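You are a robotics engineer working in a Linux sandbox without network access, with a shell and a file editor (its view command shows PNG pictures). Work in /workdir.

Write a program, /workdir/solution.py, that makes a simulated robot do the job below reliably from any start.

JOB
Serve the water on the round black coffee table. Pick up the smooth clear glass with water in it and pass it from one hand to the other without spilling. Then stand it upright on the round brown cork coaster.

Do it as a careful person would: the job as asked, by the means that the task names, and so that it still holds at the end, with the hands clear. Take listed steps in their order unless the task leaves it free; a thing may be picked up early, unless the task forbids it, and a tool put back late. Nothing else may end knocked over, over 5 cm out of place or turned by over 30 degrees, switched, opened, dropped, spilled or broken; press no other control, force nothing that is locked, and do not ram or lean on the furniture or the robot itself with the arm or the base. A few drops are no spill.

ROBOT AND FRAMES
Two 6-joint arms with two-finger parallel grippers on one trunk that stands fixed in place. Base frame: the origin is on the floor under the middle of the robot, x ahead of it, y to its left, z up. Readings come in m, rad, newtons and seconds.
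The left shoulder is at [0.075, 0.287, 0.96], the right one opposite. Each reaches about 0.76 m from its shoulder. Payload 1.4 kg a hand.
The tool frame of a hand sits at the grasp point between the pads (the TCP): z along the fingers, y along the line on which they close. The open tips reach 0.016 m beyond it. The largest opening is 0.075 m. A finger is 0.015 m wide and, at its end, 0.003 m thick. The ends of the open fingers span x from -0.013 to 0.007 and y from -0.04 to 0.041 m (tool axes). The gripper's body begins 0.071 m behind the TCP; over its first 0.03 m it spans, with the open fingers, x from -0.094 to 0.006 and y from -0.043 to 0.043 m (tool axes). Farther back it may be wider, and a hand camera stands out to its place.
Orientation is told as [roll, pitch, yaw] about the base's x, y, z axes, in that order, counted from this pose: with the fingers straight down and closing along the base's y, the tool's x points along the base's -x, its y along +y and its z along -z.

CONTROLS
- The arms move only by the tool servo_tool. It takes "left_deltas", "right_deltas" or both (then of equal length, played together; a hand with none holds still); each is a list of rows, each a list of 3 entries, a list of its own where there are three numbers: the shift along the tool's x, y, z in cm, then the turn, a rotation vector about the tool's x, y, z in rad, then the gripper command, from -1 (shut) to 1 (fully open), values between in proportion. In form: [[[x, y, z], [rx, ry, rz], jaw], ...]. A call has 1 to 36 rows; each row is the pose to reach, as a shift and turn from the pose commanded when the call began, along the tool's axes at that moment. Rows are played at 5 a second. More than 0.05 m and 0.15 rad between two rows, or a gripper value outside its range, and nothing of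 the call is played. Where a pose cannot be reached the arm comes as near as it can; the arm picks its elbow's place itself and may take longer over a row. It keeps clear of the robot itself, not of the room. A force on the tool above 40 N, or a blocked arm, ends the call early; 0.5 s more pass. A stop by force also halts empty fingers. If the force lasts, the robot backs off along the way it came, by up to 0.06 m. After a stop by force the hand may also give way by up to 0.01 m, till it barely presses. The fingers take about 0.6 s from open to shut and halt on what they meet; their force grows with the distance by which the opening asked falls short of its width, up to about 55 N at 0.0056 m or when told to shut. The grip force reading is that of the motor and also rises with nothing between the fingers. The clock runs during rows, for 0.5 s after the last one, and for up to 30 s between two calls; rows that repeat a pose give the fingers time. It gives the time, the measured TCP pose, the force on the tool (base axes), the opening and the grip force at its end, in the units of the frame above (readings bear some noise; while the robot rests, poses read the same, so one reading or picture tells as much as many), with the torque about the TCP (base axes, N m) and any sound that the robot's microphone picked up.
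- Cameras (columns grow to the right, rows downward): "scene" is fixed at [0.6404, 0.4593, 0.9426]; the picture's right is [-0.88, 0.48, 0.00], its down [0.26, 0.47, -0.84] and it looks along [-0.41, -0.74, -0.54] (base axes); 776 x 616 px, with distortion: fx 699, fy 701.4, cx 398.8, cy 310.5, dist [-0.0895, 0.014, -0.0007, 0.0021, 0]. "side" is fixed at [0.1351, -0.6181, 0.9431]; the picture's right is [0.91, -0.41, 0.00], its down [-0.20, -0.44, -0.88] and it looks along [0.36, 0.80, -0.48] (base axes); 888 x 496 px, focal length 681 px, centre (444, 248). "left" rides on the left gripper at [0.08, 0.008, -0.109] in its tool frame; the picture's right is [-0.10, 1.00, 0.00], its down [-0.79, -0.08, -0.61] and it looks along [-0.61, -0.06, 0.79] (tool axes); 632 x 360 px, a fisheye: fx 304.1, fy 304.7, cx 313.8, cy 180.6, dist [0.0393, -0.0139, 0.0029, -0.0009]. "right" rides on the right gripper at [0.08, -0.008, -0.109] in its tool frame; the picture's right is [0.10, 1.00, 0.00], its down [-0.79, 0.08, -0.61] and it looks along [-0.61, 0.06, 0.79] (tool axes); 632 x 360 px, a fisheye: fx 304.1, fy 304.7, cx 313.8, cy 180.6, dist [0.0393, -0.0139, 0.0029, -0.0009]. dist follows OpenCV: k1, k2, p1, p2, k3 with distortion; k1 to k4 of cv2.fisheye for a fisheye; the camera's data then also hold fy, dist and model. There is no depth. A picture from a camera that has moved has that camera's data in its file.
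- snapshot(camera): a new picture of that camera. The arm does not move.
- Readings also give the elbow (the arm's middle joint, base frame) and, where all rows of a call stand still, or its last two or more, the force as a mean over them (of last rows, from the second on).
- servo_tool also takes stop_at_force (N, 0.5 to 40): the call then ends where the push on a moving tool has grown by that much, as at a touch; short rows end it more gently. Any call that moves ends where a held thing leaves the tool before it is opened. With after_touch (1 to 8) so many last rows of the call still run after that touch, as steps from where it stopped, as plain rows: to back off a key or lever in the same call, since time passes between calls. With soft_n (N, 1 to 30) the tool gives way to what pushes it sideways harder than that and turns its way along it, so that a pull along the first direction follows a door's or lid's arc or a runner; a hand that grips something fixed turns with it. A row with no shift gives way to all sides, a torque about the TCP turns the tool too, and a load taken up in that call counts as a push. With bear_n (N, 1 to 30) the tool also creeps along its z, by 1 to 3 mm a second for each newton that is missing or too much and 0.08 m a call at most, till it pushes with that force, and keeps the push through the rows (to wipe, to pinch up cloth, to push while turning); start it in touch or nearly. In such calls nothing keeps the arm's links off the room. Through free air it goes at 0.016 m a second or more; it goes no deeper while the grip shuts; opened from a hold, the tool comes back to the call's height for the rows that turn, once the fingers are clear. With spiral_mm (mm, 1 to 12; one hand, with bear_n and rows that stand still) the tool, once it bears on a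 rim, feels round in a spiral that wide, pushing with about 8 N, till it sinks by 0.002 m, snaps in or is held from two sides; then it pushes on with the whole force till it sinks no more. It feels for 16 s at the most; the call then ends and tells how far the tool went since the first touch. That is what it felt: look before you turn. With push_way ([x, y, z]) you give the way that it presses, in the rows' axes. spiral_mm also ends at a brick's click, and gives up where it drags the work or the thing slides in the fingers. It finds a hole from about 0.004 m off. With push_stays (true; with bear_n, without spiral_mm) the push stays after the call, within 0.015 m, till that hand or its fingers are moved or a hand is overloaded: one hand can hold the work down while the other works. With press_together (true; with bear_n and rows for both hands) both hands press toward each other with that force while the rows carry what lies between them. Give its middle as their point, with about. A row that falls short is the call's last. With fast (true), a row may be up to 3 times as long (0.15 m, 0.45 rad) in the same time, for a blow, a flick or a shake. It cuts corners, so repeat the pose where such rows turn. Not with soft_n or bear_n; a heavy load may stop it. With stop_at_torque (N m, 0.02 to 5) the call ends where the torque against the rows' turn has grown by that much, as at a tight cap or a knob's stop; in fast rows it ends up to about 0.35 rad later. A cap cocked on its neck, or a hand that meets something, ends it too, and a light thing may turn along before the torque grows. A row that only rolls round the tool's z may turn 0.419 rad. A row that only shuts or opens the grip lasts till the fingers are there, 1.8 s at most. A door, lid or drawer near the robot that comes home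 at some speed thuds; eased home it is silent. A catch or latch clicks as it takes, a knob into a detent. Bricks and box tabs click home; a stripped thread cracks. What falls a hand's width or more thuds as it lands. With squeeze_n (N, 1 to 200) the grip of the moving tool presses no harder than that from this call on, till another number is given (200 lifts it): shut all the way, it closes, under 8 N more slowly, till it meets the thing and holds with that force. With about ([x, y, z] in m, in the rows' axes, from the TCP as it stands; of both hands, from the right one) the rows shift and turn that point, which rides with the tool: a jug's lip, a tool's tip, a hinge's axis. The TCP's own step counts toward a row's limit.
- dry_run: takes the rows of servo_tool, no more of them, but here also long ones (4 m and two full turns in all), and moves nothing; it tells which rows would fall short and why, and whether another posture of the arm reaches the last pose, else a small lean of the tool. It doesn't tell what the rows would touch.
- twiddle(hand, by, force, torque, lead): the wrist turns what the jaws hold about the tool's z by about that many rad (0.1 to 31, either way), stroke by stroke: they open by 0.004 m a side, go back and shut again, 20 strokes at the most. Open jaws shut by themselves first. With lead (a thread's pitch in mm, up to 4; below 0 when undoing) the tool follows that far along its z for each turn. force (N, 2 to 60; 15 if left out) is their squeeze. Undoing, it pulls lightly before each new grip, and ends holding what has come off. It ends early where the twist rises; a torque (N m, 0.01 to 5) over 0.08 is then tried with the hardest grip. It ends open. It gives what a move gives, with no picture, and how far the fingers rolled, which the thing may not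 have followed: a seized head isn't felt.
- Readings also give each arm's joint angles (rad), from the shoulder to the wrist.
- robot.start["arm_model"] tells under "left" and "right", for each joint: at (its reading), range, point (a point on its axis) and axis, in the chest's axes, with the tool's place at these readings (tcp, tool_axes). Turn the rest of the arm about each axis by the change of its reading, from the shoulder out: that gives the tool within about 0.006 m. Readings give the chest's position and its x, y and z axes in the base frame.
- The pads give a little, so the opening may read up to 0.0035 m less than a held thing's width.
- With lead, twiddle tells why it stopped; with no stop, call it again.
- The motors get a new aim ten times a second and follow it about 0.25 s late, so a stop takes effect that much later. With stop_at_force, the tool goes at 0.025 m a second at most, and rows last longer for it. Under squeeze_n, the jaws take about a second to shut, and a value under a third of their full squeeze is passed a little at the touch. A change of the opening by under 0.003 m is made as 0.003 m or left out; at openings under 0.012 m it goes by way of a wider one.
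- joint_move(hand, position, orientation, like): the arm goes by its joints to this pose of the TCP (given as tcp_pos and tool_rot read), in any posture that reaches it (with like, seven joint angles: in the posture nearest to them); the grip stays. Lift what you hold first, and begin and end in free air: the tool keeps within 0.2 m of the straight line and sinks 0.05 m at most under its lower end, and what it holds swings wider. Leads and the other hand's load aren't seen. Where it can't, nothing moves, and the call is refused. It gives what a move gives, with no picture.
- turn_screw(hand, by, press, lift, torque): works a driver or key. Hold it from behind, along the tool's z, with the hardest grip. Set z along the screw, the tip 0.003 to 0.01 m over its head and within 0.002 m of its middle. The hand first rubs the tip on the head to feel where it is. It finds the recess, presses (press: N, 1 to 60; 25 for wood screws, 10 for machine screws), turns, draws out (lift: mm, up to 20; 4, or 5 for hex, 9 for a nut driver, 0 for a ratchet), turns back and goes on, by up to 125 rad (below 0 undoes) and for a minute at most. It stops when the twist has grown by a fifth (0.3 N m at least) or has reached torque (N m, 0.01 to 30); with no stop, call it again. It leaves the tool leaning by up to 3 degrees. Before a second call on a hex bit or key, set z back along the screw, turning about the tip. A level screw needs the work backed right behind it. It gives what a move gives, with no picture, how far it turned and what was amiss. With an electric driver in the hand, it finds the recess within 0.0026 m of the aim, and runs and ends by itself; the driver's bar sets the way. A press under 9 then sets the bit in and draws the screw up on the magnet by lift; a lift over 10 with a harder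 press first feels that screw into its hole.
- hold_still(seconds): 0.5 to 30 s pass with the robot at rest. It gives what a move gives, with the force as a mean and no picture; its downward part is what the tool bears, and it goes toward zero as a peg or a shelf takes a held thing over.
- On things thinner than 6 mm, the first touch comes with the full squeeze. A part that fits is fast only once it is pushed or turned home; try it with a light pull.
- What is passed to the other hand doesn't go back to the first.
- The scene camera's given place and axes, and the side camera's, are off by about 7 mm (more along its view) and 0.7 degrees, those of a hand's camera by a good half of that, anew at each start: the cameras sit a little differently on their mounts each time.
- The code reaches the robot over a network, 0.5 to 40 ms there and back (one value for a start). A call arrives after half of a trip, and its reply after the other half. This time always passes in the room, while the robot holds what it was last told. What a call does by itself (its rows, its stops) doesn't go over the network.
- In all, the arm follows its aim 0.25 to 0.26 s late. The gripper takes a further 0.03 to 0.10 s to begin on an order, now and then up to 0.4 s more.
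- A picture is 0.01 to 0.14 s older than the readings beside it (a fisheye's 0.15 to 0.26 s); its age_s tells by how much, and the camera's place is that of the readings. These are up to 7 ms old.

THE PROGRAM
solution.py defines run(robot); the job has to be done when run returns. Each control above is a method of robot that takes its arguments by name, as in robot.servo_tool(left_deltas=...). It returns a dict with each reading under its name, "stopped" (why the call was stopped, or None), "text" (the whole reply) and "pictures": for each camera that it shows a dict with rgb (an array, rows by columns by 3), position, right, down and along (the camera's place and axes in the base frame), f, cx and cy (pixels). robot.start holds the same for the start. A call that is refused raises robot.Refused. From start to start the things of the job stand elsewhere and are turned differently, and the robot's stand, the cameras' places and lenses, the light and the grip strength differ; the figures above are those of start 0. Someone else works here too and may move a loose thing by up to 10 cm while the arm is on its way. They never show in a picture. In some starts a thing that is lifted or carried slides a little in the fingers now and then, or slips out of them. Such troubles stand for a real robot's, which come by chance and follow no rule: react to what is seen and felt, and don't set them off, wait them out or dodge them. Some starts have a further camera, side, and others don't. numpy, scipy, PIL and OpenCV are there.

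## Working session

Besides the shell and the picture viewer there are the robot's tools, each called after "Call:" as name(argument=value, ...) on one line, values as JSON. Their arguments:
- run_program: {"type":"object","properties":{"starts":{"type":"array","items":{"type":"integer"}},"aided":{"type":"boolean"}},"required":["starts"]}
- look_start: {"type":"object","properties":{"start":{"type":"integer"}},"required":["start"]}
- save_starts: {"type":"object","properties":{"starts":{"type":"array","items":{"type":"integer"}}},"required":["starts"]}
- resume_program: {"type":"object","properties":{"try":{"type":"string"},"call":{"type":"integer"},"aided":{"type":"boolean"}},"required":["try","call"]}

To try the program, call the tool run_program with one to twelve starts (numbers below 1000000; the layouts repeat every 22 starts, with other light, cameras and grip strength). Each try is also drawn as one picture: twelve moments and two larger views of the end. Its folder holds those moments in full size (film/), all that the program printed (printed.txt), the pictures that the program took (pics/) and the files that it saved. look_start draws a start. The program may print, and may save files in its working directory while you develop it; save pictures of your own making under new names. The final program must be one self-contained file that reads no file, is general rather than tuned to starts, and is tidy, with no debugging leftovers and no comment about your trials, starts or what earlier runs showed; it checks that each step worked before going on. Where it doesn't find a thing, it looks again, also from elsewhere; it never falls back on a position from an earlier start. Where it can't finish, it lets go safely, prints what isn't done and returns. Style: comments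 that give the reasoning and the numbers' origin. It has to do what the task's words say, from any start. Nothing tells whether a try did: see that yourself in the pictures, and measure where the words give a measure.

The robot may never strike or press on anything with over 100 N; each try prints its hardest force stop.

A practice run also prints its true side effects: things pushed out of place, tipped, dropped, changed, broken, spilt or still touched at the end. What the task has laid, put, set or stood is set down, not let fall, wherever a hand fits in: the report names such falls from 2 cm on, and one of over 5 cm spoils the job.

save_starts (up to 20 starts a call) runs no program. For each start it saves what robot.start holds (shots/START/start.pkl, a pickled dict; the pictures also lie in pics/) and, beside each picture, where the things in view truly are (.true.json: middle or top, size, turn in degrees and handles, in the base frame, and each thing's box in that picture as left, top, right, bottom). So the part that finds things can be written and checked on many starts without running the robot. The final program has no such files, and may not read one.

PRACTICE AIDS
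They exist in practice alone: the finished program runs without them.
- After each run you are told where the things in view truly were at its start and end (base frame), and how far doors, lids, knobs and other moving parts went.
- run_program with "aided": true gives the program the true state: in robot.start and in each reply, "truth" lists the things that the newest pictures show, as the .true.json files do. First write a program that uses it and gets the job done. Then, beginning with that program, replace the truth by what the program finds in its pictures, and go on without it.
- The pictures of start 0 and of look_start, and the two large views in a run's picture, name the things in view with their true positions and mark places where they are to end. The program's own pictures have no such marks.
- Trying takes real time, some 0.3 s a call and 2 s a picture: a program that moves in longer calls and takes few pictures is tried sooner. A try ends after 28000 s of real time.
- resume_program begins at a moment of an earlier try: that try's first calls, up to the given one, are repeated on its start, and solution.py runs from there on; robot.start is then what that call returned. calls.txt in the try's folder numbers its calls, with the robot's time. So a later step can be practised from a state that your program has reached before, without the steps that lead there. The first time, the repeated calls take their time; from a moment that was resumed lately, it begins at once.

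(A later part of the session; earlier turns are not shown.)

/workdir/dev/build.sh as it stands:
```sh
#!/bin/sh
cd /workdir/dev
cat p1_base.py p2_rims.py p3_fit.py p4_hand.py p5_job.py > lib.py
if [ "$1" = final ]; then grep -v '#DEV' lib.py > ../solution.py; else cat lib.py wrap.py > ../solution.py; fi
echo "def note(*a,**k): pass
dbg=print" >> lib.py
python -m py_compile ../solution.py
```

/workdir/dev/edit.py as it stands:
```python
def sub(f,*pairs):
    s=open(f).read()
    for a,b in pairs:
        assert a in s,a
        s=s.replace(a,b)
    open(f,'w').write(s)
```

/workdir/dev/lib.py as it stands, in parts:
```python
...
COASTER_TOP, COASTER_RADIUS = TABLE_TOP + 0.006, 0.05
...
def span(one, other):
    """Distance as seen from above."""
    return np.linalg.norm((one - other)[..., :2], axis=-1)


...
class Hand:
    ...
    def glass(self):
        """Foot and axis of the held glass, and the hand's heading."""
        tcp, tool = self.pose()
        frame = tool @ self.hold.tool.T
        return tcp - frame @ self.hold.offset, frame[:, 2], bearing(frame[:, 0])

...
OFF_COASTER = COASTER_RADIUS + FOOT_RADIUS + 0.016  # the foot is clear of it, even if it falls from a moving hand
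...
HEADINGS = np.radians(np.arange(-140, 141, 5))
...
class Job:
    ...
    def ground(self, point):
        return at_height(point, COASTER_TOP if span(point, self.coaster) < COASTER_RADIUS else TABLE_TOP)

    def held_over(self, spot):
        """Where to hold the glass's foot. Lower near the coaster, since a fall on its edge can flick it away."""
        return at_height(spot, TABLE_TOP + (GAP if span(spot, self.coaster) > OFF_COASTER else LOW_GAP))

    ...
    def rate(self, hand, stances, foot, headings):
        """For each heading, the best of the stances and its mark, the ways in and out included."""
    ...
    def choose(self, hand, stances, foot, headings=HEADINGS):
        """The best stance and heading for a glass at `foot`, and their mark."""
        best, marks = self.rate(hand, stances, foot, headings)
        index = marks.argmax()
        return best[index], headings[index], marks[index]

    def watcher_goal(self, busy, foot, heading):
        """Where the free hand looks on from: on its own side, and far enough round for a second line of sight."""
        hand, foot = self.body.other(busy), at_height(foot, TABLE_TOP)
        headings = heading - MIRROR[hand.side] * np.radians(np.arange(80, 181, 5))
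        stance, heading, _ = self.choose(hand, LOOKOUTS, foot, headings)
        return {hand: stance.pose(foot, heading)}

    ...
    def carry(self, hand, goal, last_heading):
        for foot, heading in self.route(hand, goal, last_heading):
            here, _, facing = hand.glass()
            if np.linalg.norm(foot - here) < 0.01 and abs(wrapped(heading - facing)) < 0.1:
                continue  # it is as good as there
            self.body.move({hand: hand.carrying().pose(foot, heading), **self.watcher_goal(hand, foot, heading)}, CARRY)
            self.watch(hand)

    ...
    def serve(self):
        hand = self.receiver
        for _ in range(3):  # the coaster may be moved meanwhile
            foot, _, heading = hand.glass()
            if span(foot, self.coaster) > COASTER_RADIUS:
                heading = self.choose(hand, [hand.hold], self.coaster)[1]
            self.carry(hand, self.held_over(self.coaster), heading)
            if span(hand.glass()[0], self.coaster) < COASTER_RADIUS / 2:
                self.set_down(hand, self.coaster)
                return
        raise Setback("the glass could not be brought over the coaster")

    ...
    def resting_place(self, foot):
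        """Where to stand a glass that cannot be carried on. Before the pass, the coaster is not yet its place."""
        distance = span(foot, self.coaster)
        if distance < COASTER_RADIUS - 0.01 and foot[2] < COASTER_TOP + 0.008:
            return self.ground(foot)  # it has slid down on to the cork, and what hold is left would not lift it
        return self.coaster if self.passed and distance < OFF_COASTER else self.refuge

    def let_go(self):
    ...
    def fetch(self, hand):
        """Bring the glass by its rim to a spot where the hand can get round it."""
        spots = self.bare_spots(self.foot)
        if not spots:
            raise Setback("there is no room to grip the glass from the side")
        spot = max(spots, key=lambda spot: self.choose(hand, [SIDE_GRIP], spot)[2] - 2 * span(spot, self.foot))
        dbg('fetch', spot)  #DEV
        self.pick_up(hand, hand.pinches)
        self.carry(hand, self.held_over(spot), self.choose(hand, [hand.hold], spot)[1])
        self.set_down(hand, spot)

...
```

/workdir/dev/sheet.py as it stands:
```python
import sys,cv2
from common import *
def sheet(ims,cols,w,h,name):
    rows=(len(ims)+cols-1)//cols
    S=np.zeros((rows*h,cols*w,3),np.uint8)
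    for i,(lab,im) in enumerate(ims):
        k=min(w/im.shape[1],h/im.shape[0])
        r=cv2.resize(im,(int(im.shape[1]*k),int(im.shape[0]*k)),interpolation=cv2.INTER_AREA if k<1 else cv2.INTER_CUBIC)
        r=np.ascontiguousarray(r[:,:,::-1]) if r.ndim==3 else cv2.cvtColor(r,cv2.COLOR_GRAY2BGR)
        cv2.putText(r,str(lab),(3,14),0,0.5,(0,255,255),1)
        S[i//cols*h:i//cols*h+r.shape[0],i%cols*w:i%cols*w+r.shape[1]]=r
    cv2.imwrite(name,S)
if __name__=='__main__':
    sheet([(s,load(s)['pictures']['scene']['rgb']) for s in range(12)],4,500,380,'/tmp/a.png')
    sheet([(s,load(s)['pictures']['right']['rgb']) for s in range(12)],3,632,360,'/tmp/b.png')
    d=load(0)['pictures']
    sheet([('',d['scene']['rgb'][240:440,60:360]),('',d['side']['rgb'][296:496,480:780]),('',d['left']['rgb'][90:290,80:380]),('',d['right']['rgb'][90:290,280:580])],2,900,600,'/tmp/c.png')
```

```bash
cd /workdir/dev; python - <<'E'
from edit import sub
sub('p5_job.py',
('''        distance = span(foot, self.coaster)
        if distance < COASTER_RADIUS - 0.01 and foot[2] < COASTER_TOP + 0.008:
            return self.ground(foot)  # it has slid down on to the cork, and what hold is left would not lift it
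        return self.coaster if self.passed and distance < OFF_COASTER else self.refuge
''','''        if foot[2] < COASTER_TOP + 0.005:
            return self.ground(foot)  # it has slid all the way down, and what hold is left would not lift it
        return self.coaster if self.passed and span(foot, self.coaster) < OFF_COASTER else self.refuge
'''),
('''    def watcher_goal(self, busy, foot, heading):''','''    def heading_at(self, hand, spot):
        """The heading with which the hand can set its glass down on the spot, turning it no more than it must."""
        marks = self.rate(hand, [hand.hold], spot, HEADINGS)[1]
        return HEADINGS[np.argmax(marks - 0.3 * np.abs(HEADINGS - hand.glass()[2]))]

    def watcher_goal(self, busy, foot, heading):'''),
("heading = self.choose(hand, [hand.hold], self.coaster)[1]","heading = self.heading_at(hand, self.coaster)"),
("self.carry(hand, self.held_over(spot), self.choose(hand, [hand.hold], spot)[1])","self.carry(hand, self.held_over(spot), self.heading_at(hand, spot))"),
)
E
./build.sh; grep -v '#DEV' lib.py | awk 'length>120'; for i in 312 313 314 315 316 324 326 330; do echo $i $((i%22)); done
```

```text
312 4
313 5
314 6
315 7
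316 8
324 16
326 18
330 0
```

Call:
run_program(starts=[301,269,0,4,5,6,7,13,16,18,10,3], aided=true)

```text
start 301: the program ran to its end; ended at 162 s after 137 calls; force stops 0; side effects: none; picture: runs/026_start301/film.png
truly, at the start (base frame, m): used clear glass middle [0.494, -0.226, 0.484], turned 84.0 degrees; coaster middle [0.419, 0.035, 0.428], turned -41.0 degrees; used amber glass middle [0.622, -0.199, 0.486], turned 45.0 degrees; used paper cup middle [0.579, 0.066, 0.464], turned 10.0 degrees; used paper cup middle [0.71, -0.077, 0.464], turned 165.0 degrees; used smoked glass middle [0.713, 0.024, 0.486], turned 45.0 degrees
truly, at the end (base frame, m): used clear glass middle [0.421, 0.031, 0.49], turned 73.0 degrees; coaster middle [0.42, 0.034, 0.428], turned -40.0 degrees; used paper cup middle [0.579, 0.066, 0.464], turned 10.0 degrees; used amber glass middle [0.622, -0.199, 0.486], turned 45.0 degrees; used smoked glass middle [0.713, 0.024, 0.486], turned 45.0 degrees; used paper cup middle [0.71, -0.077, 0.464], turned 165.0 degrees; round coffee table middle [0.578, -0.069, 0.212], turned 45.0 degrees
137 Done: the glass was passed from hand to hand and stands on the coaster.
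137 cpu 41

start 269: the program ran to its end; ended at 251 s after 204 calls; force stops 0; side effects: none; picture: runs/026_start269/film.png
truly, at the start (base frame, m): used clear glass middle [0.527, -0.155, 0.484], turned -103.0 degrees; coaster middle [0.395, -0.073, 0.428], turned 76.0 degrees; used amber glass middle [0.616, -0.227, 0.486], turned 45.0 degrees; used paper cup middle [0.572, 0.038, 0.464], turned 10.0 degrees; used paper cup middle [0.704, -0.105, 0.464], turned 165.0 degrees; round coffee table middle [0.571, -0.096, 0.212], turned 45.0 degrees; used smoked glass middle [0.707, -0.003, 0.486], turned 45.0 degrees
truly, at the end (base frame, m): used clear glass middle [0.397, -0.077, 0.49], turned -117.0 degrees; coaster middle [0.395, -0.073, 0.428], turned 76.0 degrees; used paper cup middle [0.572, 0.038, 0.464], turned 10.0 degrees; used amber glass middle [0.616, -0.227, 0.486], turned 45.0 degrees; used smoked glass middle [0.707, -0.003, 0.486], turned 45.0 degrees; used paper cup middle [0.704, -0.105, 0.464], turned 165.0 degrees; round coffee table middle [0.571, -0.096, 0.212], turned 45.0 degrees
53 Setback: stopped in row 9 (right hand): the held thing left the tool; the commanded pose is now the measured one.
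204 Done: the glass was passed from hand to hand and stands on the coaster.
204 cpu 68

start 0: the program ran to its end; ended at 181 s after 155 calls; force stops 0; side effects: none; picture: runs/026_start0/film.png
truly, at the start (base frame, m): used clear glass middle [0.474, -0.224, 0.484], turned -46.0 degrees; coaster middle [0.468, -0.021, 0.428], turned 9.0 degrees; used paper cup middle [0.547, 0.083, 0.464], turned 10.0 degrees; used amber glass middle [0.591, -0.182, 0.486], turned 45.0 degrees; used smoked glass middle [0.681, 0.042, 0.486], turned 45.0 degrees; used paper cup middle [0.678, -0.06, 0.464], turned 165.0 degrees; round coffee table middle [0.546, -0.051, 0.212], turned 45.0 degrees
truly, at the end (base frame, m): used clear glass middle [0.466, -0.027, 0.49], turned -38.0 degrees; coaster middle [0.468, -0.022, 0.428], turned 9.0 degrees; used paper cup middle [0.547, 0.083, 0.464], turned 10.0 degrees; used amber glass middle [0.591, -0.182, 0.486], turned 45.0 degrees; used smoked glass middle [0.681, 0.042, 0.486], turned 45.0 degrees; used paper cup middle [0.678, -0.06, 0.464], turned 165.0 degrees; round coffee table middle [0.546, -0.051, 0.212], turned 45.0 degrees
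155 Done: the glass was passed from hand to hand and stands on the coaster.
155 cpu 50

start 4: the program ran to its end; ended at 168 s after 149 calls; force stops 0; side effects: none; picture: runs/026_start4/film.png
truly, at the start (base frame, m): used clear glass middle [0.517, -0.09, 0.484], turned 118.0 degrees; coaster middle [0.409, -0.023, 0.428], turned 130.0 degrees; used amber glass middle [0.614, -0.229, 0.486], turned 45.0 degrees; used paper cup middle [0.57, 0.036, 0.464], turned 10.0 degrees; used paper cup middle [0.702, -0.107, 0.464], turned 165.0 degrees; round coffee table middle [0.569, -0.098, 0.212], turned 45.0 degrees; used smoked glass middle [0.705, -0.005, 0.486], turned 45.0 degrees
truly, at the end (base frame, m): used clear glass middle [0.412, -0.025, 0.49], turned 134.0 degrees; coaster middle [0.41, -0.024, 0.428], turned 130.0 degrees; used paper cup middle [0.57, 0.036, 0.464], turned 10.0 degrees; used amber glass middle [0.614, -0.229, 0.486], turned 45.0 degrees; used smoked glass middle [0.705, -0.005, 0.486], turned 45.0 degrees; used paper cup middle [0.702, -0.107, 0.464], turned 165.0 degrees; round coffee table middle [0.569, -0.098, 0.212], turned 45.0 degrees
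149 Done: the glass was passed from hand to hand and stands on the coaster.
149 cpu 46

start 5: the program ran to its end; ended at 324 s after 287 calls; force stops 0; side effects: none; picture: runs/026_start5/film.png
truly, at the start (base frame, m): used clear glass middle [0.527, -0.155, 0.484], turned -103.0 degrees; coaster middle [0.395, -0.073, 0.428], turned 76.0 degrees; used paper cup middle [0.572, 0.038, 0.464], turned 10.0 degrees; used amber glass middle [0.616, -0.227, 0.486], turned 45.0 degrees; used smoked glass middle [0.707, -0.003, 0.486], turned 45.0 degrees; used paper cup middle [0.704, -0.105, 0.464], turned 165.0 degrees
truly, at the end (base frame, m): used clear glass middle [0.396, -0.08, 0.49], turned -130.0 degrees; coaster middle [0.393, -0.074, 0.428], turned 78.0 degrees; used paper cup middle [0.572, 0.038, 0.464], turned 10.0 degrees; used amber glass middle [0.616, -0.227, 0.486], turned 45.0 degrees; used smoked glass middle [0.707, -0.003, 0.486], turned 45.0 degrees; used paper cup middle [0.704, -0.105, 0.464], turned 165.0 degrees; round coffee table middle [0.571, -0.096, 0.212], turned 45.0 degrees
64 Setback: the glass has slid in the right hand.
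189 Setback: the glass has slid in the left hand.
287 Done: the glass was passed from hand to hand and stands on the coaster.
287 cpu 80

start 6: the program ran to its end; ended at 175 s after 155 calls; force stops 0; side effects: none; picture: runs/026_start6/film.png
truly, at the start (base frame, m): used clear glass middle [0.46, -0.198, 0.484], turned 93.0 degrees; coaster middle [0.488, -0.007, 0.428], turned 45.0 degrees; used paper cup middle [0.611, 0.033, 0.464], turned 10.0 degrees; used amber glass middle [0.655, -0.232, 0.486], turned 45.0 degrees; used smoked glass middle [0.746, -0.008, 0.486], turned 45.0 degrees
truly, at the end (base frame, m): used clear glass middle [0.489, -0.009, 0.49], turned 89.0 degrees; coaster middle [0.489, -0.008, 0.428], turned 45.0 degrees; used paper cup middle [0.611, 0.033, 0.464], turned 10.0 degrees; used amber glass middle [0.655, -0.232, 0.486], turned 45.0 degrees; used smoked glass middle [0.746, -0.008, 0.486], turned 45.0 degrees; used paper cup middle [0.743, -0.11, 0.464], turned 165.0 degrees; round coffee table middle [0.61, -0.101, 0.212], turned 45.0 degrees
155 Done: the glass was passed from hand to hand and stands on the coaster.
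155 cpu 48

start 7: the program ran to its end; ended at 177 s after 155 calls; force stops 0; side effects: none; picture: runs/026_start7/film.png
truly, at the start (base frame, m): used clear glass middle [0.563, -0.15, 0.484], turned 148.0 degrees; coaster middle [0.492, 0.038, 0.428], turned -123.0 degrees; used amber glass middle [0.705, -0.141, 0.486], turned 45.0 degrees; used paper cup middle [0.661, 0.124, 0.464], turned 10.0 degrees
truly, at the end (base frame, m): used clear glass middle [0.497, 0.038, 0.49], turned 168.0 degrees; coaster middle [0.492, 0.038, 0.428], turned -123.0 degrees; used paper cup middle [0.661, 0.124, 0.464], turned 10.0 degrees; used amber glass middle [0.705, -0.141, 0.486], turned 45.0 degrees; used smoked glass middle [0.796, 0.083, 0.486], turned 45.0 degrees
155 Done: the glass was passed from hand to hand and stands on the coaster.
155 cpu 48

start 13: the program ran to its end; ended at 169 s after 149 calls; force stops 0; side effects: none; picture: runs/026_start13/film.png
truly, at the start (base frame, m): used clear glass middle [0.397, 0.12, 0.484], turned 40.0 degrees; coaster middle [0.367, 0.244, 0.428], turned -142.0 degrees; used paper cup middle [0.492, 0.294, 0.464], turned 10.0 degrees; used amber glass middle [0.536, 0.028, 0.486], turned 45.0 degrees; used smoked glass middle [0.627, 0.252, 0.486], turned 45.0 degrees; used paper cup middle [0.624, 0.15, 0.464], turned 165.0 degrees; round coffee table middle [0.491, 0.159, 0.212], turned 45.0 degrees
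truly, at the end (base frame, m): used clear glass middle [0.365, 0.243, 0.49], turned 38.0 degrees; coaster middle [0.367, 0.244, 0.428], turned -142.0 degrees; used paper cup middle [0.492, 0.294, 0.464], turned 10.0 degrees; used amber glass middle [0.536, 0.028, 0.486], turned 45.0 degrees; used smoked glass middle [0.627, 0.252, 0.486], turned 45.0 degrees; used paper cup middle [0.624, 0.15, 0.464], turned 165.0 degrees; round coffee table middle [0.491, 0.159, 0.212], turned 45.0 degrees
149 Done: the glass was passed from hand to hand and stands on the coaster.
149 cpu 43

start 16: the program ran to its end; ended at 170 s after 149 calls; force stops 0; side effects: none; picture: runs/026_start16/film.png
truly, at the start (base frame, m): used clear glass middle [0.615, -0.091, 0.484], turned 130.0 degrees; coaster middle [0.503, 0.069, 0.428], turned -142.0 degrees; used paper cup middle [0.684, 0.15, 0.464], turned 10.0 degrees; used amber glass middle [0.728, -0.115, 0.486], turned 45.0 degrees
truly, at the end (base frame, m): used clear glass middle [0.508, 0.068, 0.49], turned 163.0 degrees; coaster middle [0.504, 0.069, 0.428], turned -142.0 degrees; used paper cup middle [0.684, 0.15, 0.464], turned 10.0 degrees; used amber glass middle [0.728, -0.115, 0.486], turned 45.0 degrees; used smoked glass middle [0.819, 0.108, 0.486], turned 45.0 degrees
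149 Done: the glass was passed from hand to hand and stands on the coaster.
149 cpu 43

start 18: the program ran to its end; ended at 188 s after 161 calls; force stops 0; side effects: none; picture: runs/026_start18/film.png
truly, at the start (base frame, m): used clear glass middle [0.296, -0.094, 0.484], turned -57.0 degrees; coaster middle [0.392, -0.023, 0.428], turned -134.0 degrees; used paper cup middle [0.499, 0.036, 0.464], turned 10.0 degrees; used amber glass middle [0.543, -0.229, 0.486], turned 45.0 degrees; used smoked glass middle [0.634, -0.005, 0.486], turned 45.0 degrees; used paper cup middle [0.631, -0.107, 0.464], turned 165.0 degrees
truly, at the end (base frame, m): used clear glass middle [0.391, -0.026, 0.49], turned -77.0 degrees; coaster middle [0.392, -0.023, 0.428], turned -134.0 degrees; used amber glass middle [0.543, -0.229, 0.486], turned 45.0 degrees; used paper cup middle [0.499, 0.036, 0.464], turned 10.0 degrees; used smoked glass middle [0.634, -0.005, 0.486], turned 45.0 degrees; used paper cup middle [0.631, -0.107, 0.464], turned 165.0 degrees; round coffee table middle [0.498, -0.098, 0.212], turned 45.0 degrees
161 Done: the glass was passed from hand to hand and stands on the coaster.
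161 cpu 52

start 10: the program ran to its end; ended at 168 s after 148 calls; force stops 0; side effects: none; picture: runs/026_start10/film.png
truly, at the start (base frame, m): used clear glass middle [0.376, -0.01, 0.484], turned 155.0 degrees; coaster middle [0.47, 0.085, 0.428], turned 48.0 degrees; used paper cup middle [0.543, 0.172, 0.464], turned 10.0 degrees; used amber glass middle [0.587, -0.093, 0.486], turned 45.0 degrees; used smoked glass middle [0.678, 0.13, 0.486], turned 45.0 degrees; used paper cup middle [0.675, 0.029, 0.464], turned 165.0 degrees; round coffee table middle [0.542, 0.037, 0.212], turned 45.0 degrees
truly, at the end (base frame, m): used clear glass middle [0.465, 0.096, 0.49], turned 101.0 degrees; coaster middle [0.469, 0.085, 0.428], turned 48.0 degrees; used paper cup middle [0.543, 0.172, 0.464], turned 10.0 degrees; used amber glass middle [0.587, -0.093, 0.486], turned 45.0 degrees; used smoked glass middle [0.678, 0.13, 0.486], turned 45.0 degrees; used paper cup middle [0.675, 0.029, 0.464], turned 165.0 degrees; round coffee table middle [0.542, 0.037, 0.212], turned 45.0 degrees
114 Setback: the glass has slid in the left hand.
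148 Done: the glass was passed from hand to hand and stands on the coaster.
148 cpu 41

start 3: the program ran to its end; ended at 161 s after 143 calls; force stops 0; side effects: none; picture: runs/026_start3/film.png
truly, at the start (base frame, m): used clear glass middle [0.485, -0.126, 0.484], turned 66.0 degrees; coaster middle [0.438, 0.057, 0.428], turned 126.0 degrees; used amber glass middle [0.635, -0.141, 0.486], turned 45.0 degrees; used paper cup middle [0.591, 0.124, 0.464], turned 10.0 degrees; used smoked glass middle [0.726, 0.082, 0.486], turned 45.0 degrees; used paper cup middle [0.723, -0.019, 0.464], turned 165.0 degrees
truly, at the end (base frame, m): used clear glass middle [0.441, 0.054, 0.49], turned 66.0 degrees; coaster middle [0.439, 0.056, 0.428], turned 126.0 degrees; used paper cup middle [0.591, 0.124, 0.464], turned 10.0 degrees; used amber glass middle [0.635, -0.141, 0.486], turned 45.0 degrees; used smoked glass middle [0.726, 0.082, 0.486], turned 45.0 degrees; used paper cup middle [0.723, -0.019, 0.464], turned 165.0 degrees
143 Done: the glass was passed from hand to hand and stands on the coaster.
143 cpu 40
```

```bash
cd /workdir/dev; cat pr.py an5.py; python pr.py 026_start10 | grep -v coaster | cut -c1-170; python an5.py 026_start10 60 148 | cut -c1-220
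```

```text
from an5 import *
for r in sys.argv[1:]:
    print('==',r);n=0
    for m,kw,d,t in logof(r):
        if m not in('note','start'): n+=1
        if t=='print': print(n,kw['text'],end='')
import sys
from sheet import *;from lib import *
np.set_printoptions(formatter={'float':'{:4.0f}'.format},linewidth=220)
def logof(r): return pickle.load(open(f'/workdir/runs/{r}/log.pkl','rb'))
def tr(d,n='clear'): return ([x for x in d.get('truth',[]) if n in x['name']]+[None])[0]
if __name__=='__main__':
    r=sys.argv[1];lo,hi=(map(int,sys.argv[2:4])) if len(sys.argv)>2 else (0,9999)
    L=logof(r);off=None;n=0
    for m,kw,d,t in L:
        if m not in('note','start'): n+=1
        if m in('servo_tool','hold_still'): last=d;tag='>'.join(x for x in t.split('>') if x not in('play','stay','run','attempt','<module>','main'))
        if m=='note' and t=='print' and lo<=n<=hi: print('      ##',kw['text'].strip())
        if m=='note' and t=='found': off=at_height(kw['C']-(tr(last,'coaster') or dict(centre=kw['C']))['centre'],0)
        if m=='note' and t=='state' and off is not None and 'survey' not in tag and lo<=n<=hi:
            g=tr(last) or dict(centre=np.zeros(3),tilt=-1);out='%3d %5.1f %22s'%(n,last['clock'],tag[-22:])
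            for s in ('right','left'):
                K=Linkage(L[0][2],s,kw[s]['err'][6:]);p,R,_=K.forward(read_joints(last,s));h=bearing(R[:,1])-np.pi/2;rel=1000*(g['centre']+off-p)@turn(h*UP)
                if np.linalg.norm(rel)<130 or kw[s]['hold']: out+=' |%s %s ln %4.1f rl %4.1f w %4.1f e %s'%(s[0],rel,np.degrees(np.arccos(-R[2,2])),np.degrees(R[2,1]),1000*last[s+'_gripper_width'],1000*(p-K.forward(kw[s]['aim'])[0])@turn(h*UP))
            print(out,'t',g['tilt'],'gap %.0f'%(1000*g['centre'][2]-484),last['stopped'] or '')
== 026_start10
18 [(0.0347, [0.383, -0.011, 0.543], 0.6), (0.0315, [0.682, 0.026, 0.503], 0.54), (0.0445, [0.595, -0.095, 0.547], 0.51), (0.0315, [0.551, 0.172, 0.503], 0.5), (0.0445, [
18 standing [-0.7  0.7 -0.3] [-0.   0.2] 0.67
18 pass 0.05 [ 0.478 -0.02   0.465] 65.0 25.0
18 pick right 80.0 0.96 70.0
24 standing [ 1.   0.5 -0. ] [1.  0.3] 0.56
30 standing [-2.8 -0.5 -2.8] [-0.3  0.5] 0.58
38 standing [ 1.1  0.5 -1.1] [0.1 0.7] 0.57
38 sideways -0.6
52 watch right [ 1.1  1.9 -1. ] [1.  0.7 0. ] 0.51 gap 41
52 pass 0.05 [ 0.478 -0.02   0.465] 65.0 25.0
58 watch right [3.7 0.1 4. ] [-0.5 -0.9  0. ] 0.46 gap 47
64 watch right [2.3 1.2 2.6] [0.2 0.2 0. ] 0.51 gap 42
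75 watch right [ 2.9 -0.1  5.6] [-0.1 -2.1  0. ] 0.34 gap 41
83 watch right [3.4 0.1 6.2] [ 0.5 -5.8 -0. ] 0.25 gap 45
96 watch left [-3.5  3.3  2. ] [5.6 0.2 0. ] 0.34 gap 43
102 watch left [-2.8  4.9 -8.4] [ 6.3 -1.6 -0.1] 0.34 gap 17
108 watch left [-2.8  2.4  1.3] [ 6.3 -0.7 -0. ] 0.32 gap 32
114 watch left [ -4.4   5.9 -15.6] [15.6 -0.8 -0.1] 0.29 gap 15
114 Setback: the glass has slid in the left hand.
119 watch left [ -4.5   5.6 -15.9] [15.5 -1.  -0.1] 0.29 gap 15
126 sunk [-6.8  3.6 -4.7]
148 [(0.0315, [0.682, 0.026, 0.503], 0.46), (0.0347, [0.473, 0.095, 0.549], 0.44), (0.0315, [0.551, 0.17, 0.503], 0.42), (0.0445, [0.595, -0.095, 0.547], 0.41), (0.0445, 
148 standing [-0.7  0.2 -0.3] [0.6 0.2] 0.56
 60  67.4 _over>carry>watch>look |r [   7    2  -19] ln 70.7 rl -0.3 w 71.8 e [   2   -3    3] t 1 gap 39 
      ## watch right [2.3 1.2 2.6] [0.2 0.2 0. ] 0.51 gap 42
      ## coaster [3. 0. 0.] 0.62
 65  70.6 >pass_over>settle>send |r [   6   -1  -19] ln 69.8 rl -0.2 w 71.8 e [  -1    1   -1] t 0 gap 35 
 66  71.5 >pass_over>settle>send |r [   7    1  -19] ln 69.7 rl  0.4 w 71.8 e [  -2    1   -1] t 1 gap 35 
 67  74.8 on>pass_over>move>send |r [   7    1  -19] ln 69.8 rl  0.3 w 71.8 e [  -1    0   -1] t 1 gap 35 
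 68  76.9 on>pass_over>move>send |r [   7    1  -19] ln 69.8 rl  0.3 w 71.8 e [  -1    0   -1] |l [   2  -32 -102] ln 25.3 rl -0.1 w 33.7 e [   1   -1    3] t 1 gap 35 
 69  77.8 >pass_over>settle>send |r [   7    1  -19] ln 69.8 rl  0.3 w 71.8 e [  -1    0   -1] |l [   2  -33  -99] ln 24.8 rl  0.1 w 33.7 e [  -0    1   -1] t 1 gap 35 
 70  78.7 >pass_over>settle>send |r [   7    1  -20] ln 69.8 rl  0.3 w 71.8 e [  -1    0   -1] |l [   2  -33 -100] ln 24.9 rl -0.1 w 33.7 e [  -0   -0   -1] t 1 gap 34 
 71  79.8 n>pass_over>watch>look |r [   7    1  -20] ln 69.8 rl  0.3 w 71.8 e [  -1    0   -1] |l [   2  -33 -100] ln 24.9 rl -0.1 w 33.7 e [  -0   -0   -1] t 1 gap 34 
      ## watch right [ 2.9 -0.1  5.6] [-0.1 -2.1  0. ] 0.34 gap 41
      ## coaster [0. 0. 0.] 0.6
 76  82.7 on>pass_over>move>send |r [   7    1  -20] ln 69.8 rl  0.3 w 71.8 e [  -1    0   -1] |l [   3  -33 -100] ln 24.7 rl -0.1 w 33.7 e [  -2   -1   -4] t 1 gap 34 
 77  87.4 ver>close_on>move>send |r [   7    1  -20] ln 69.8 rl  0.4 w 71.8 e [  -2    0   -1] |l [   1  -33  -45] ln 24.8 rl -0.1 w 33.7 e [   0    0    1] t 1 gap 34 
 78  88.9 >close_on>set_jaw>send |r [   5    1  -19] ln 70.5 rl -0.7 w 71.8 e [   1   -4    2] |l [  -1  -34  -42] ln 25.9 rl -0.7 w  6.3 e [   4    0    2] t 6 gap 38 
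 79  89.9 n>pass_over>watch>look |r [   5    1  -19] ln 70.5 rl -0.7 w 71.8 e [   1   -4    2] |l [  -1  -34  -42] ln 25.9 rl -0.7 w  6.3 e [   4    0    2] t 6 gap 38 
      ## watch right [3.4 0.1 6.2] [ 0.5 -5.8 -0. ] 0.25 gap 45
      ## coaster [0. 0. 0.] 0.63
 84  93.9 over>shift_weight>send |r [   5    1  -18] ln 70.3 rl -0.7 w 71.8 e [   0   -4    1] |l [  -2  -33  -42] ln 26.2 rl -0.9 w  6.3 e [   6    0    2] t 6 gap 38 
 85  94.8 pass_over>release>send |r [   5    1  -19] ln 70.3 rl -1.0 w 71.8 e [   1   -0    0] |l [  -2  -34  -41] ln 26.2 rl -0.8 w  6.3 e [   6    0    1] t 6 gap 38 
 86  96.1 r>release>set_jaw>send |r [   6    2  -19] ln 70.1 rl -0.8 w 75.1 e [   0   -0   -0] |l [  -2  -34  -42] ln 26.2 rl -0.1 w  6.3 e [   6    1    1] t 6 gap 37 
 87  99.9 over>release>move>send |r [  51   -4  -16] ln 69.8 rl  0.3 w 75.1 e [  -0    2   -2] |l [  -2  -34  -42] ln 26.0 rl -0.2 w  6.3 e [   5    1    1] t 6 gap 37 
 88 102.4 over>release>move>send |l [  -2  -34  -42] ln 26.0 rl -0.2 w  6.3 e [   5    1    1] t 6 gap 37 
 89 105.1 on>pass_over>move>send |l [  -2  -34  -42] ln 26.0 rl -0.2 w  6.3 e [   5    1    1] t 6 gap 37 
 90 106.0 >pass_over>settle>send |l [  -4  -32  -43] ln 24.0 rl  0.2 w  6.3 e [  -7   -0   -4] t 5 gap 31 
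 91 106.9 >pass_over>settle>send |l [  -3  -34  -41] ln 24.8 rl -0.2 w  6.3 e [   1   -0   -0] t 5 gap 36 
 92 107.9 n>pass_over>watch>look |l [  -3  -34  -41] ln 24.8 rl -0.2 w  6.3 e [   1   -0   -0] t 5 gap 36 
      ## watch left [-3.5  3.3  2. ] [5.6 0.2 0. ] 0.34 gap 43
      ## coaster [0. 0. 0.] 0.59
 97 112.1 >serve>carry>move>send |l [  -4  -32  -42] ln 24.6 rl  0.1 w  6.3 e [  -1   -1    2] t 5 gap 19 
 98 113.1 serve>carry>watch>look |l [  -4  -32  -42] ln 24.6 rl  0.1 w  6.3 e [  -1   -1    2] t 5 gap 19 
      ## watch left [-2.8  4.9 -8.4] [ 6.3 -1.6 -0.1] 0.34 gap 17
      ## coaster [0. 0. 0.] 0.58
103 118.6 >serve>carry>move>send |l [  -5  -38  -43] ln 24.3 rl -0.0 w  6.3 e [  -3   -1   -3] t 5 gap 24 
104 119.6 serve>carry>watch>look |l [  -5  -38  -42] ln 24.3 rl -0.0 w  6.3 e [  -3   -1   -3] t 5 gap 25 
      ## watch left [-2.8  2.4  1.3] [ 6.3 -0.7 -0. ] 0.32 gap 32
      ## coaster [0. 0. 0.] 0.54
109 124.4 >serve>carry>move>send |l [  -4  -40  -41] ln 24.9 rl  0.2 w  6.3 e [   3    1    4] t 5 gap 23 
110 125.4 serve>carry>watch>look |l [  -4  -40  -42] ln 24.9 rl  0.2 w  6.3 e [   3    1    4] t 5 gap 22 
      ## watch left [ -4.4   5.9 -15.6] [15.6 -0.8 -0.1] 0.29 gap 15
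      ## Setback: the glass has slid in the left hand.
115 127.8 e><module>>let_go>look |l [  -4  -40  -42] ln 24.9 rl  0.2 w  6.3 e [   3    1    4] t 5 gap 22 
      ## watch left [ -4.5   5.6 -15.9] [15.5 -1.  -0.1] 0.29 gap 15
120 133.5 _go>set_down>move>send |l [  -3  -26  -50] ln 29.4 rl 14.8 w  6.3 e [  -2   -1   -3] t 10 gap 25 
121 137.4 _go>set_down>move>send |l [  -2  -28  -49] ln 29.1 rl 14.8 w  6.3 e [  -1   -2   -3] t 10 gap 26 
122 138.5 _go>set_down>move>send |l [  -2  -29  -50] ln 29.2 rl 14.8 w  6.3 e [  -1   -2   -2] t 10 gap 26 
123 139.5 o>set_down>settle>send |l [  -2  -29  -50] ln 30.3 rl 15.3 w  6.3 e [  -0    0   -1] t 10 gap 28 
124 140.4 o>set_down>settle>send |l [  -3  -27  -50] ln 29.7 rl 15.2 w  6.3 e [  -1   -1   -0] t 10 gap 28 
125 142.1 _go>set_down>move>send |l [  -2  -27  -50] ln 30.3 rl 15.5 w  6.3 e [   2   -0    4] t 10 gap 20 
126 143.6 down>shift_weight>send |l [  -2  -28  -49] ln 28.7 rl 14.8 w  6.3 e [  -7   -4   -5] t 10 gap 12 
      ## sunk [-6.8  3.6 -4.7]
127 144.5 >set_down>release>send |l [  -2  -27  -49] ln 27.6 rl 14.2 w  6.3 e [  -5   -3   -3] t 9 gap 10 
128 146.0 n>release>set_jaw>send |l [  -4  -20  -53] ln 27.9 rl 14.4 w 34.0 e [  -4   -2   -2] t 1 gap 6 
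129 151.0 down>release>move>send |l [ -11  -24 -117] ln 29.5 rl 15.1 w 34.0 e [  -3   -1   -3] t 0 gap 6 
130 152.5 down>release>move>send t 0 gap 6 
      ## coaster [0.478 0.082 0.431] 0.41
      ## [(0.0315, [0.682, 0.026, 0.503], 0.46), (0.0347, [0.473, 0.095, 0.549], 0.44), (0.0315, [0.551, 0.17, 0.503], 0.42), (0.0445, [0.595, -0.095, 0.547], 0.41), (0.0445, [0.686, 0.13, 0.547], 0.18)]
      ## standing [-0.7  0.2 -0.3] [0.6 0.2] 0.56
      ## Done: the glass was passed from hand to hand and stands on the coaster.
```

```bash
cd /workdir/dev; python pr.py 026_start5 | grep -v coaster | cut -c1-130 | grep -v '^[0-9 ]*\[('; python an5.py 026_start5 150 270 | cut -c1-220
```

```text
== 026_start5
18 standing [ 0.1 -0.4 -1.1] [-0.   0.2] 0.65
18 pass 0.02 [0.458 0.032 0.465] 70.0 25.0
18 pick right 50.0 0.16 70.0
24 standing [ 1.3  1.2 -0.1] [0.4 0.2] 0.41
30 standing [-0.8 -1.1  0.4] [-0.7 -0.7] 0.41
38 standing [0.7 2.1 0.4] [0.3 0.4] 0.45
38 sideways 0.4
52 watch right [-5.9  2.   4.7] [1.3 4.5 0.1] 0.31 gap 48
52 pass 0.02 [0.458 0.029 0.465] 70.0 25.0
58 watch right [-3.7 -1.2  0.8] [1.8 3.3 0.1] 0.39 gap 37
64 watch right [  0.9  -5.5 -43.4] [-2.2 -3.8  0.1] 0.32 gap 3
64 Setback: the glass has slid in the right hand.
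69 watch right [ -1.3  -2.4 -42.3] [-0.9 -1.7  0. ] 0.31 gap 3
71 sunk [4.  1.8 2. ]
93 standing [-1.2  1.1 -0.5] [-0.1  0.1] 0.62
93 pass 0.07 [ 0.458 -0.003  0.465] 70.0 25.0
93 pick right 65.0 0.97 70.0
99 standing [-0.1  1.7 -1.1] [1.1 1.2] 0.47
105 standing [-0.8 -0.1 -0.3] [-0.2  0.1] 0.4
113 standing [-1.3 -0.2  2.9] [-0.1 -0.1] 0.37
113 sideways 1.8
127 watch right [ 0.5 -2.2 -1.7] [-0.1  1.6 -0. ] 0.34 gap 42
127 pass 0.08 [ 0.458 -0.003  0.465] 70.0 25.0
133 watch right [-0.1 -1.2 -1.8] [1.  1.7 0. ] 0.37 gap 39
144 watch right [ 2.7 -1.3  2.2] [ 1.1 -1.6 -0. ] 0.27 gap 44
152 watch right [4.9 2.5 5.5] [ 3.2 -5.7 -0.2] 0.23 gap 51
165 watch left [-2.4  3.4 -1.1] [ 7.4 -0.9 -0.1] 0.38 gap 44
171 watch left [-5.7  5.4 -1.1] [9.  1.  0.1] 0.34 gap 28
177 watch left [-0.2  1.2 -1.5] [ 5.4 -0.3 -0. ] 0.33 gap 24
183 watch left [ -2.3   0.7 -11.1] [ 7.6 -2.3 -0.2] 0.27 gap 16
189 watch left [ -3.8   1.  -40.9] [21.9 -2.2 -0.4] 0.28 gap -2
189 Setback: the glass has slid in the left hand.
194 watch left [ -4.    1.  -41.1] [22.1 -1.8 -0.4] 0.28 gap -2
196 sunk [-5.1  6.9 -6.5]
218 standing [-0.6 -0.6 -0.8] [ 0.1 -0.1] 0.57
218 pick left -50.0 1.0 25.0
224 standing [3.4 0.7 1.4] [1.4 0.1] 0.37
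230 standing [0.9 1.9 4.8] [ 0.7 -0.3] 0.37
238 standing [-0.3  0.1  5.6] [1.  0.5] 0.36
252 watch left [-0.9  2.3  7.2] [5.9 0.7 0. ] 0.28 gap 33
258 watch left [-4.7  5.4  8. ] [7.8 1.7 0.1] 0.26 gap 31
265 sunk [ 1.3 -4.2  6.6]
287 standing [-0.1 -0.7 -0.7] [-0.6  0.2] 0.59
      ## watch right [4.9 2.5 5.5] [ 3.2 -5.7 -0.2] 0.23 gap 51
      ## coaster [0. 0. 0.] 0.41
153 177.4 over>shift_weight>send |r [   4   -3  -22] ln 70.2 rl -1.0 w 73.6 e [   1   -2    2] |l [  -1  -35  -43] ln 26.3 rl -0.5 w  5.6 e [   6   -0    1] t 6 gap 40 
154 178.3 pass_over>release>send |r [   5   -3  -21] ln 70.1 rl -0.9 w 73.6 e [  -1   -0   -1] |l [  -1  -35  -43] ln 26.3 rl -0.5 w  5.6 e [   6   -0    1] t 6 gap 40 
155 179.6 r>release>set_jaw>send |r [   5   -4  -21] ln 70.1 rl -0.9 w 74.9 e [  -1    1   -1] |l [  -1  -35  -43] ln 26.2 rl -0.3 w  5.6 e [   6    0    1] t 6 gap 40 
156 183.3 over>release>move>send |r [  51   -6  -18] ln 69.7 rl  0.2 w 74.9 e [  -2    2   -2] |l [  -2  -35  -43] ln 26.1 rl -0.6 w  5.6 e [   5   -1    1] t 6 gap 40 
157 185.8 over>release>move>send |l [  -3  -36  -43] ln 26.1 rl -0.6 w  5.6 e [   5   -1    1] t 6 gap 40 
158 188.6 on>pass_over>move>send |l [  -2  -36  -43] ln 26.1 rl -0.5 w  5.6 e [   5   -1    1] t 6 gap 40 
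159 189.5 >pass_over>settle>send |l [  -3  -35  -44] ln 24.1 rl  0.2 w  5.6 e [  -4   -2   -1] t 6 gap 37 
160 190.4 >pass_over>settle>send |l [  -4  -37  -43] ln 24.7 rl -0.2 w  5.6 e [  -1   -0   -1] t 6 gap 38 
161 191.4 n>pass_over>watch>look |l [  -4  -37  -43] ln 24.7 rl -0.2 w  5.6 e [  -1   -0   -1] t 6 gap 38 
      ## watch left [-2.4  3.4 -1.1] [ 7.4 -0.9 -0.1] 0.38 gap 44
      ## coaster [0. 0. 0.] 0.47
166 195.5 >serve>carry>move>send |l [  -4  -35  -43] ln 25.1 rl  0.1 w  5.6 e [   1   -0    2] t 6 gap 21 
167 196.5 serve>carry>watch>look |l [  -4  -35  -43] ln 25.1 rl  0.1 w  5.6 e [   1   -0    2] t 6 gap 21 
      ## watch left [-5.7  5.4 -1.1] [9.  1.  0.1] 0.34 gap 28
      ## coaster [0. 0. 0.] 0.49
172 200.9 >serve>carry>move>send |l [  -3  -36  -44] ln 24.8 rl -0.0 w  5.6 e [  -2    0   -0] t 6 gap 18 
173 201.9 serve>carry>watch>look |l [  -3  -36  -44] ln 24.8 rl -0.0 w  5.6 e [  -2    0   -0] t 6 gap 18 
      ## watch left [-0.2  1.2 -1.5] [ 5.4 -0.3 -0. ] 0.33 gap 24
      ## coaster [-3. -3.  0.] 0.39
178 206.3 >serve>carry>move>send |l [  -3  -37  -44] ln 24.8 rl -0.0 w  5.6 e [  -1    1   -0] t 6 gap 19 
179 207.3 serve>carry>watch>look |l [  -4  -37  -44] ln 24.9 rl -0.0 w  5.6 e [  -1    1    0] t 6 gap 19 
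      ## watch left [ -2.3   0.7 -11.1] [ 7.6 -2.3 -0.2] 0.27 gap 16
      ## coaster [0. 3. 0.] 0.42
184 210.8 >serve>carry>move>send |l [  -4  -39  -44] ln 24.3 rl -0.2 w  5.6 e [  -5   -1   -6] t 6 gap 22 
185 211.8 serve>carry>watch>look |l [  -4  -40  -45] ln 24.4 rl -0.2 w  5.6 e [  -4   -1   -5] t 6 gap 22 
      ## watch left [ -3.8   1.  -40.9] [21.9 -2.2 -0.4] 0.28 gap -2
      ## Setback: the glass has slid in the left hand.
190 214.2 e><module>>let_go>look |l [  -4  -40  -45] ln 24.4 rl -0.2 w  5.6 e [  -4   -1   -5] t 6 gap 22 
      ## watch left [ -4.    1.  -41.1] [22.1 -1.8 -0.4] 0.28 gap -2
195 221.2 _go>set_down>move>send |l [  -2  -19  -62] ln 33.9 rl 21.2 w  5.0 e [  -3    2   -3] t 16 gap 29 
196 222.8 down>shift_weight>send |l [  -3  -19  -62] ln 33.0 rl 21.5 w  5.0 e [  -8    1   -7] t 16 gap 26 
      ## sunk [-5.1  6.9 -6.5]
197 223.7 >set_down>release>send |l [  -4  -21  -62] ln 31.6 rl 21.3 w  5.0 e [  -9    2   -6] t 16 gap 20 
198 225.6 n>release>set_jaw>send |l [  -9  -11  -72] ln 31.1 rl 21.4 w 34.0 e [ -12    2   -8] t 5 gap 8 
199 230.8 down>release>move>send |l [ -27   -4 -145] ln 34.0 rl 21.9 w 34.0 e [  -2    1   -4] t 0 gap 6 
200 232.3 down>release>move>send t 0 gap 6 
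      ## coaster [ 0.391 -0.073  0.431] 0.4
      ## [(0.0315, [0.568, 0.035, 0.503], 0.44), (0.0347, [0.36, -0.061, 0.549], 0.38), (0.0315, [0.697, -0.112, 0.503], 0.3), (0.0445, [0.607, -0.232, 0.547], 0.28)]
      ## standing [-0.6 -0.6 -0.8] [ 0.1 -0.1] 0.57
      ## pick left -50.0 1.0 25.0
219 253.8 o_on>pick_up>move>send t 0 gap 6 
220 254.8 le>>go_on>pick_up>look t 0 gap 6 
      ## standing [3.4 0.7 1.4] [1.4 0.1] 0.37
      ## coaster [ 0. -6.  0.] 0.34
225 258.4 o_on>pick_up>move>send |l [  12  -32 -118] ln 25.0 rl  0.1 w 34.0 e [  -1    0    1] t 0 gap 6 
226 259.4 le>>go_on>pick_up>look |l [  12  -32 -118] ln 25.0 rl  0.1 w 34.0 e [  -1    0    1] t 0 gap 6 
      ## standing [0.9 1.9 4.8] [ 0.7 -0.3] 0.37
      ## coaster [0. 3. 0.] 0.32
231 263.0 o_on>pick_up>move>send |l [   2  -33  -98] ln 25.2 rl  0.1 w 34.0 e [  -0   -1    1] t 0 gap 6 
232 263.9 on>pick_up>settle>send |l [   3  -34  -96] ln 24.7 rl -0.1 w 34.0 e [  -1    1   -1] t 0 gap 6 
233 264.9 on>pick_up>settle>send |l [   1  -34  -97] ln 25.2 rl  0.1 w 34.0 e [   1    0    0] t 0 gap 6 
234 265.9 le>>go_on>pick_up>look |l [   2  -33  -97] ln 25.0 rl  0.2 w 34.0 e [  -0   -0   -0] t 0 gap 6 
      ## standing [-0.3  0.1  5.6] [1.  0.5] 0.36
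239 268.9 o_on>pick_up>move>send |l [   3  -32  -84] ln 24.8 rl  0.1 w 34.0 e [  -1   -1   -1] t 0 gap 6 
240 269.8 on>pick_up>settle>send |l [   1  -34  -85] ln 25.2 rl -0.3 w 34.0 e [   1    1    0] t 0 gap 6 
241 270.7 on>pick_up>settle>send |l [   4  -33  -84] ln 24.8 rl  0.3 w 34.0 e [  -2   -0   -1] t 0 gap 6 
242 274.6 _up>close_on>move>send |l [   4  -34  -37] ln 24.7 rl  0.4 w 34.0 e [  -1    0   -0] t 0 gap 6 
243 276.4 >close_on>set_jaw>send |l [   1  -35  -35] ln 24.7 rl  0.6 w  7.6 e [  -2    2   -0] t 5 gap 8 
244 277.9 k_up>shift_weight>send |l [  -0  -34  -36] ln 24.9 rl  0.6 w  7.6 e [  -0    1    1] t 5 gap 8 
245 279.4 o_on>pick_up>move>send |l [  -0  -35  -36] ln 24.8 rl  0.6 w  7.6 e [  -0    2   -1] t 5 gap 25 
246 280.3 on>pick_up>settle>send |l [  -0  -36  -35] ln 24.9 rl -0.4 w  7.6 e [  -3   -2   -1] t 6 gap 26 
247 281.2 on>pick_up>settle>send |l [   1  -34  -34] ln 24.7 rl  0.1 w  7.6 e [  -1   -0    0] t 5 gap 28 
248 282.2 _on>pick_up>watch>look |l [   1  -34  -34] ln 24.7 rl  0.1 w  7.6 e [  -1   -0    0] t 5 gap 28 
      ## watch left [-0.9  2.3  7.2] [5.9 0.7 0. ] 0.28 gap 33
      ## coaster [-3. -3.  0.] 0.41
253 286.4 >serve>carry>move>send |l [  -0  -36  -36] ln 25.4 rl  0.3 w  7.3 e [   4   -0    5] t 6 gap 23 
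254 287.4 serve>carry>watch>look |l [  -0  -36  -36] ln 25.4 rl  0.3 w  7.3 e [   4   -0    5] t 6 gap 23 
      ## watch left [-4.7  5.4  8. ] [7.8 1.7 0.1] 0.26 gap 31
      ## coaster [0. 3. 0.] 0.38
259 292.5 rve>set_down>move>send |l [  -0  -31  -40] ln 24.9 rl  7.5 w  6.9 e [   3    2    3] t 2 gap 27 
260 293.9 rve>set_down>move>send |l [  -1  -32  -40] ln 23.6 rl  7.7 w  6.9 e [  -4    2   -2] t 2 gap 21 
261 295.6 rve>set_down>move>send |l [  -1  -32  -40] ln 24.8 rl  7.6 w  6.9 e [   3    2    3] t 2 gap 14 
262 296.5 e>set_down>settle>send |l [  -1  -30  -40] ln 24.8 rl  8.0 w  6.9 e [   2    0    1] t 2 gap 12 
263 297.4 e>set_down>settle>send |l [  -1  -30  -40] ln 24.3 rl  7.7 w  6.9 e [  -3   -1   -2] t 2 gap 9 
264 299.1 rve>set_down>move>send |l [  -1  -30  -39] ln 24.5 rl  7.7 w  6.9 e [   4   -2    7] t 2 gap 7 
265 300.7 down>shift_weight>send |l [  -0  -30  -40] ln 24.6 rl  7.7 w  6.9 e [   4   -2    7] t 1 gap 6 
      ## sunk [ 1.3 -4.2  6.6]
266 301.6 >set_down>release>send |l [  -0  -30  -39] ln 24.5 rl  7.7 w  6.9 e [  -0    0    0] t 1 gap 7 
267 303.1 n>release>set_jaw>send |l [   0  -28  -40] ln 24.5 rl  7.7 w 34.0 e [  -0    0    0] t 0 gap 6 
268 307.4 down>release>move>send |l [   6  -31  -88] ln 24.3 rl  7.8 w 34.0 e [  -2    1   -5] t 0 gap 6 
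269 308.9 down>release>move>send t 0 gap 6 
```

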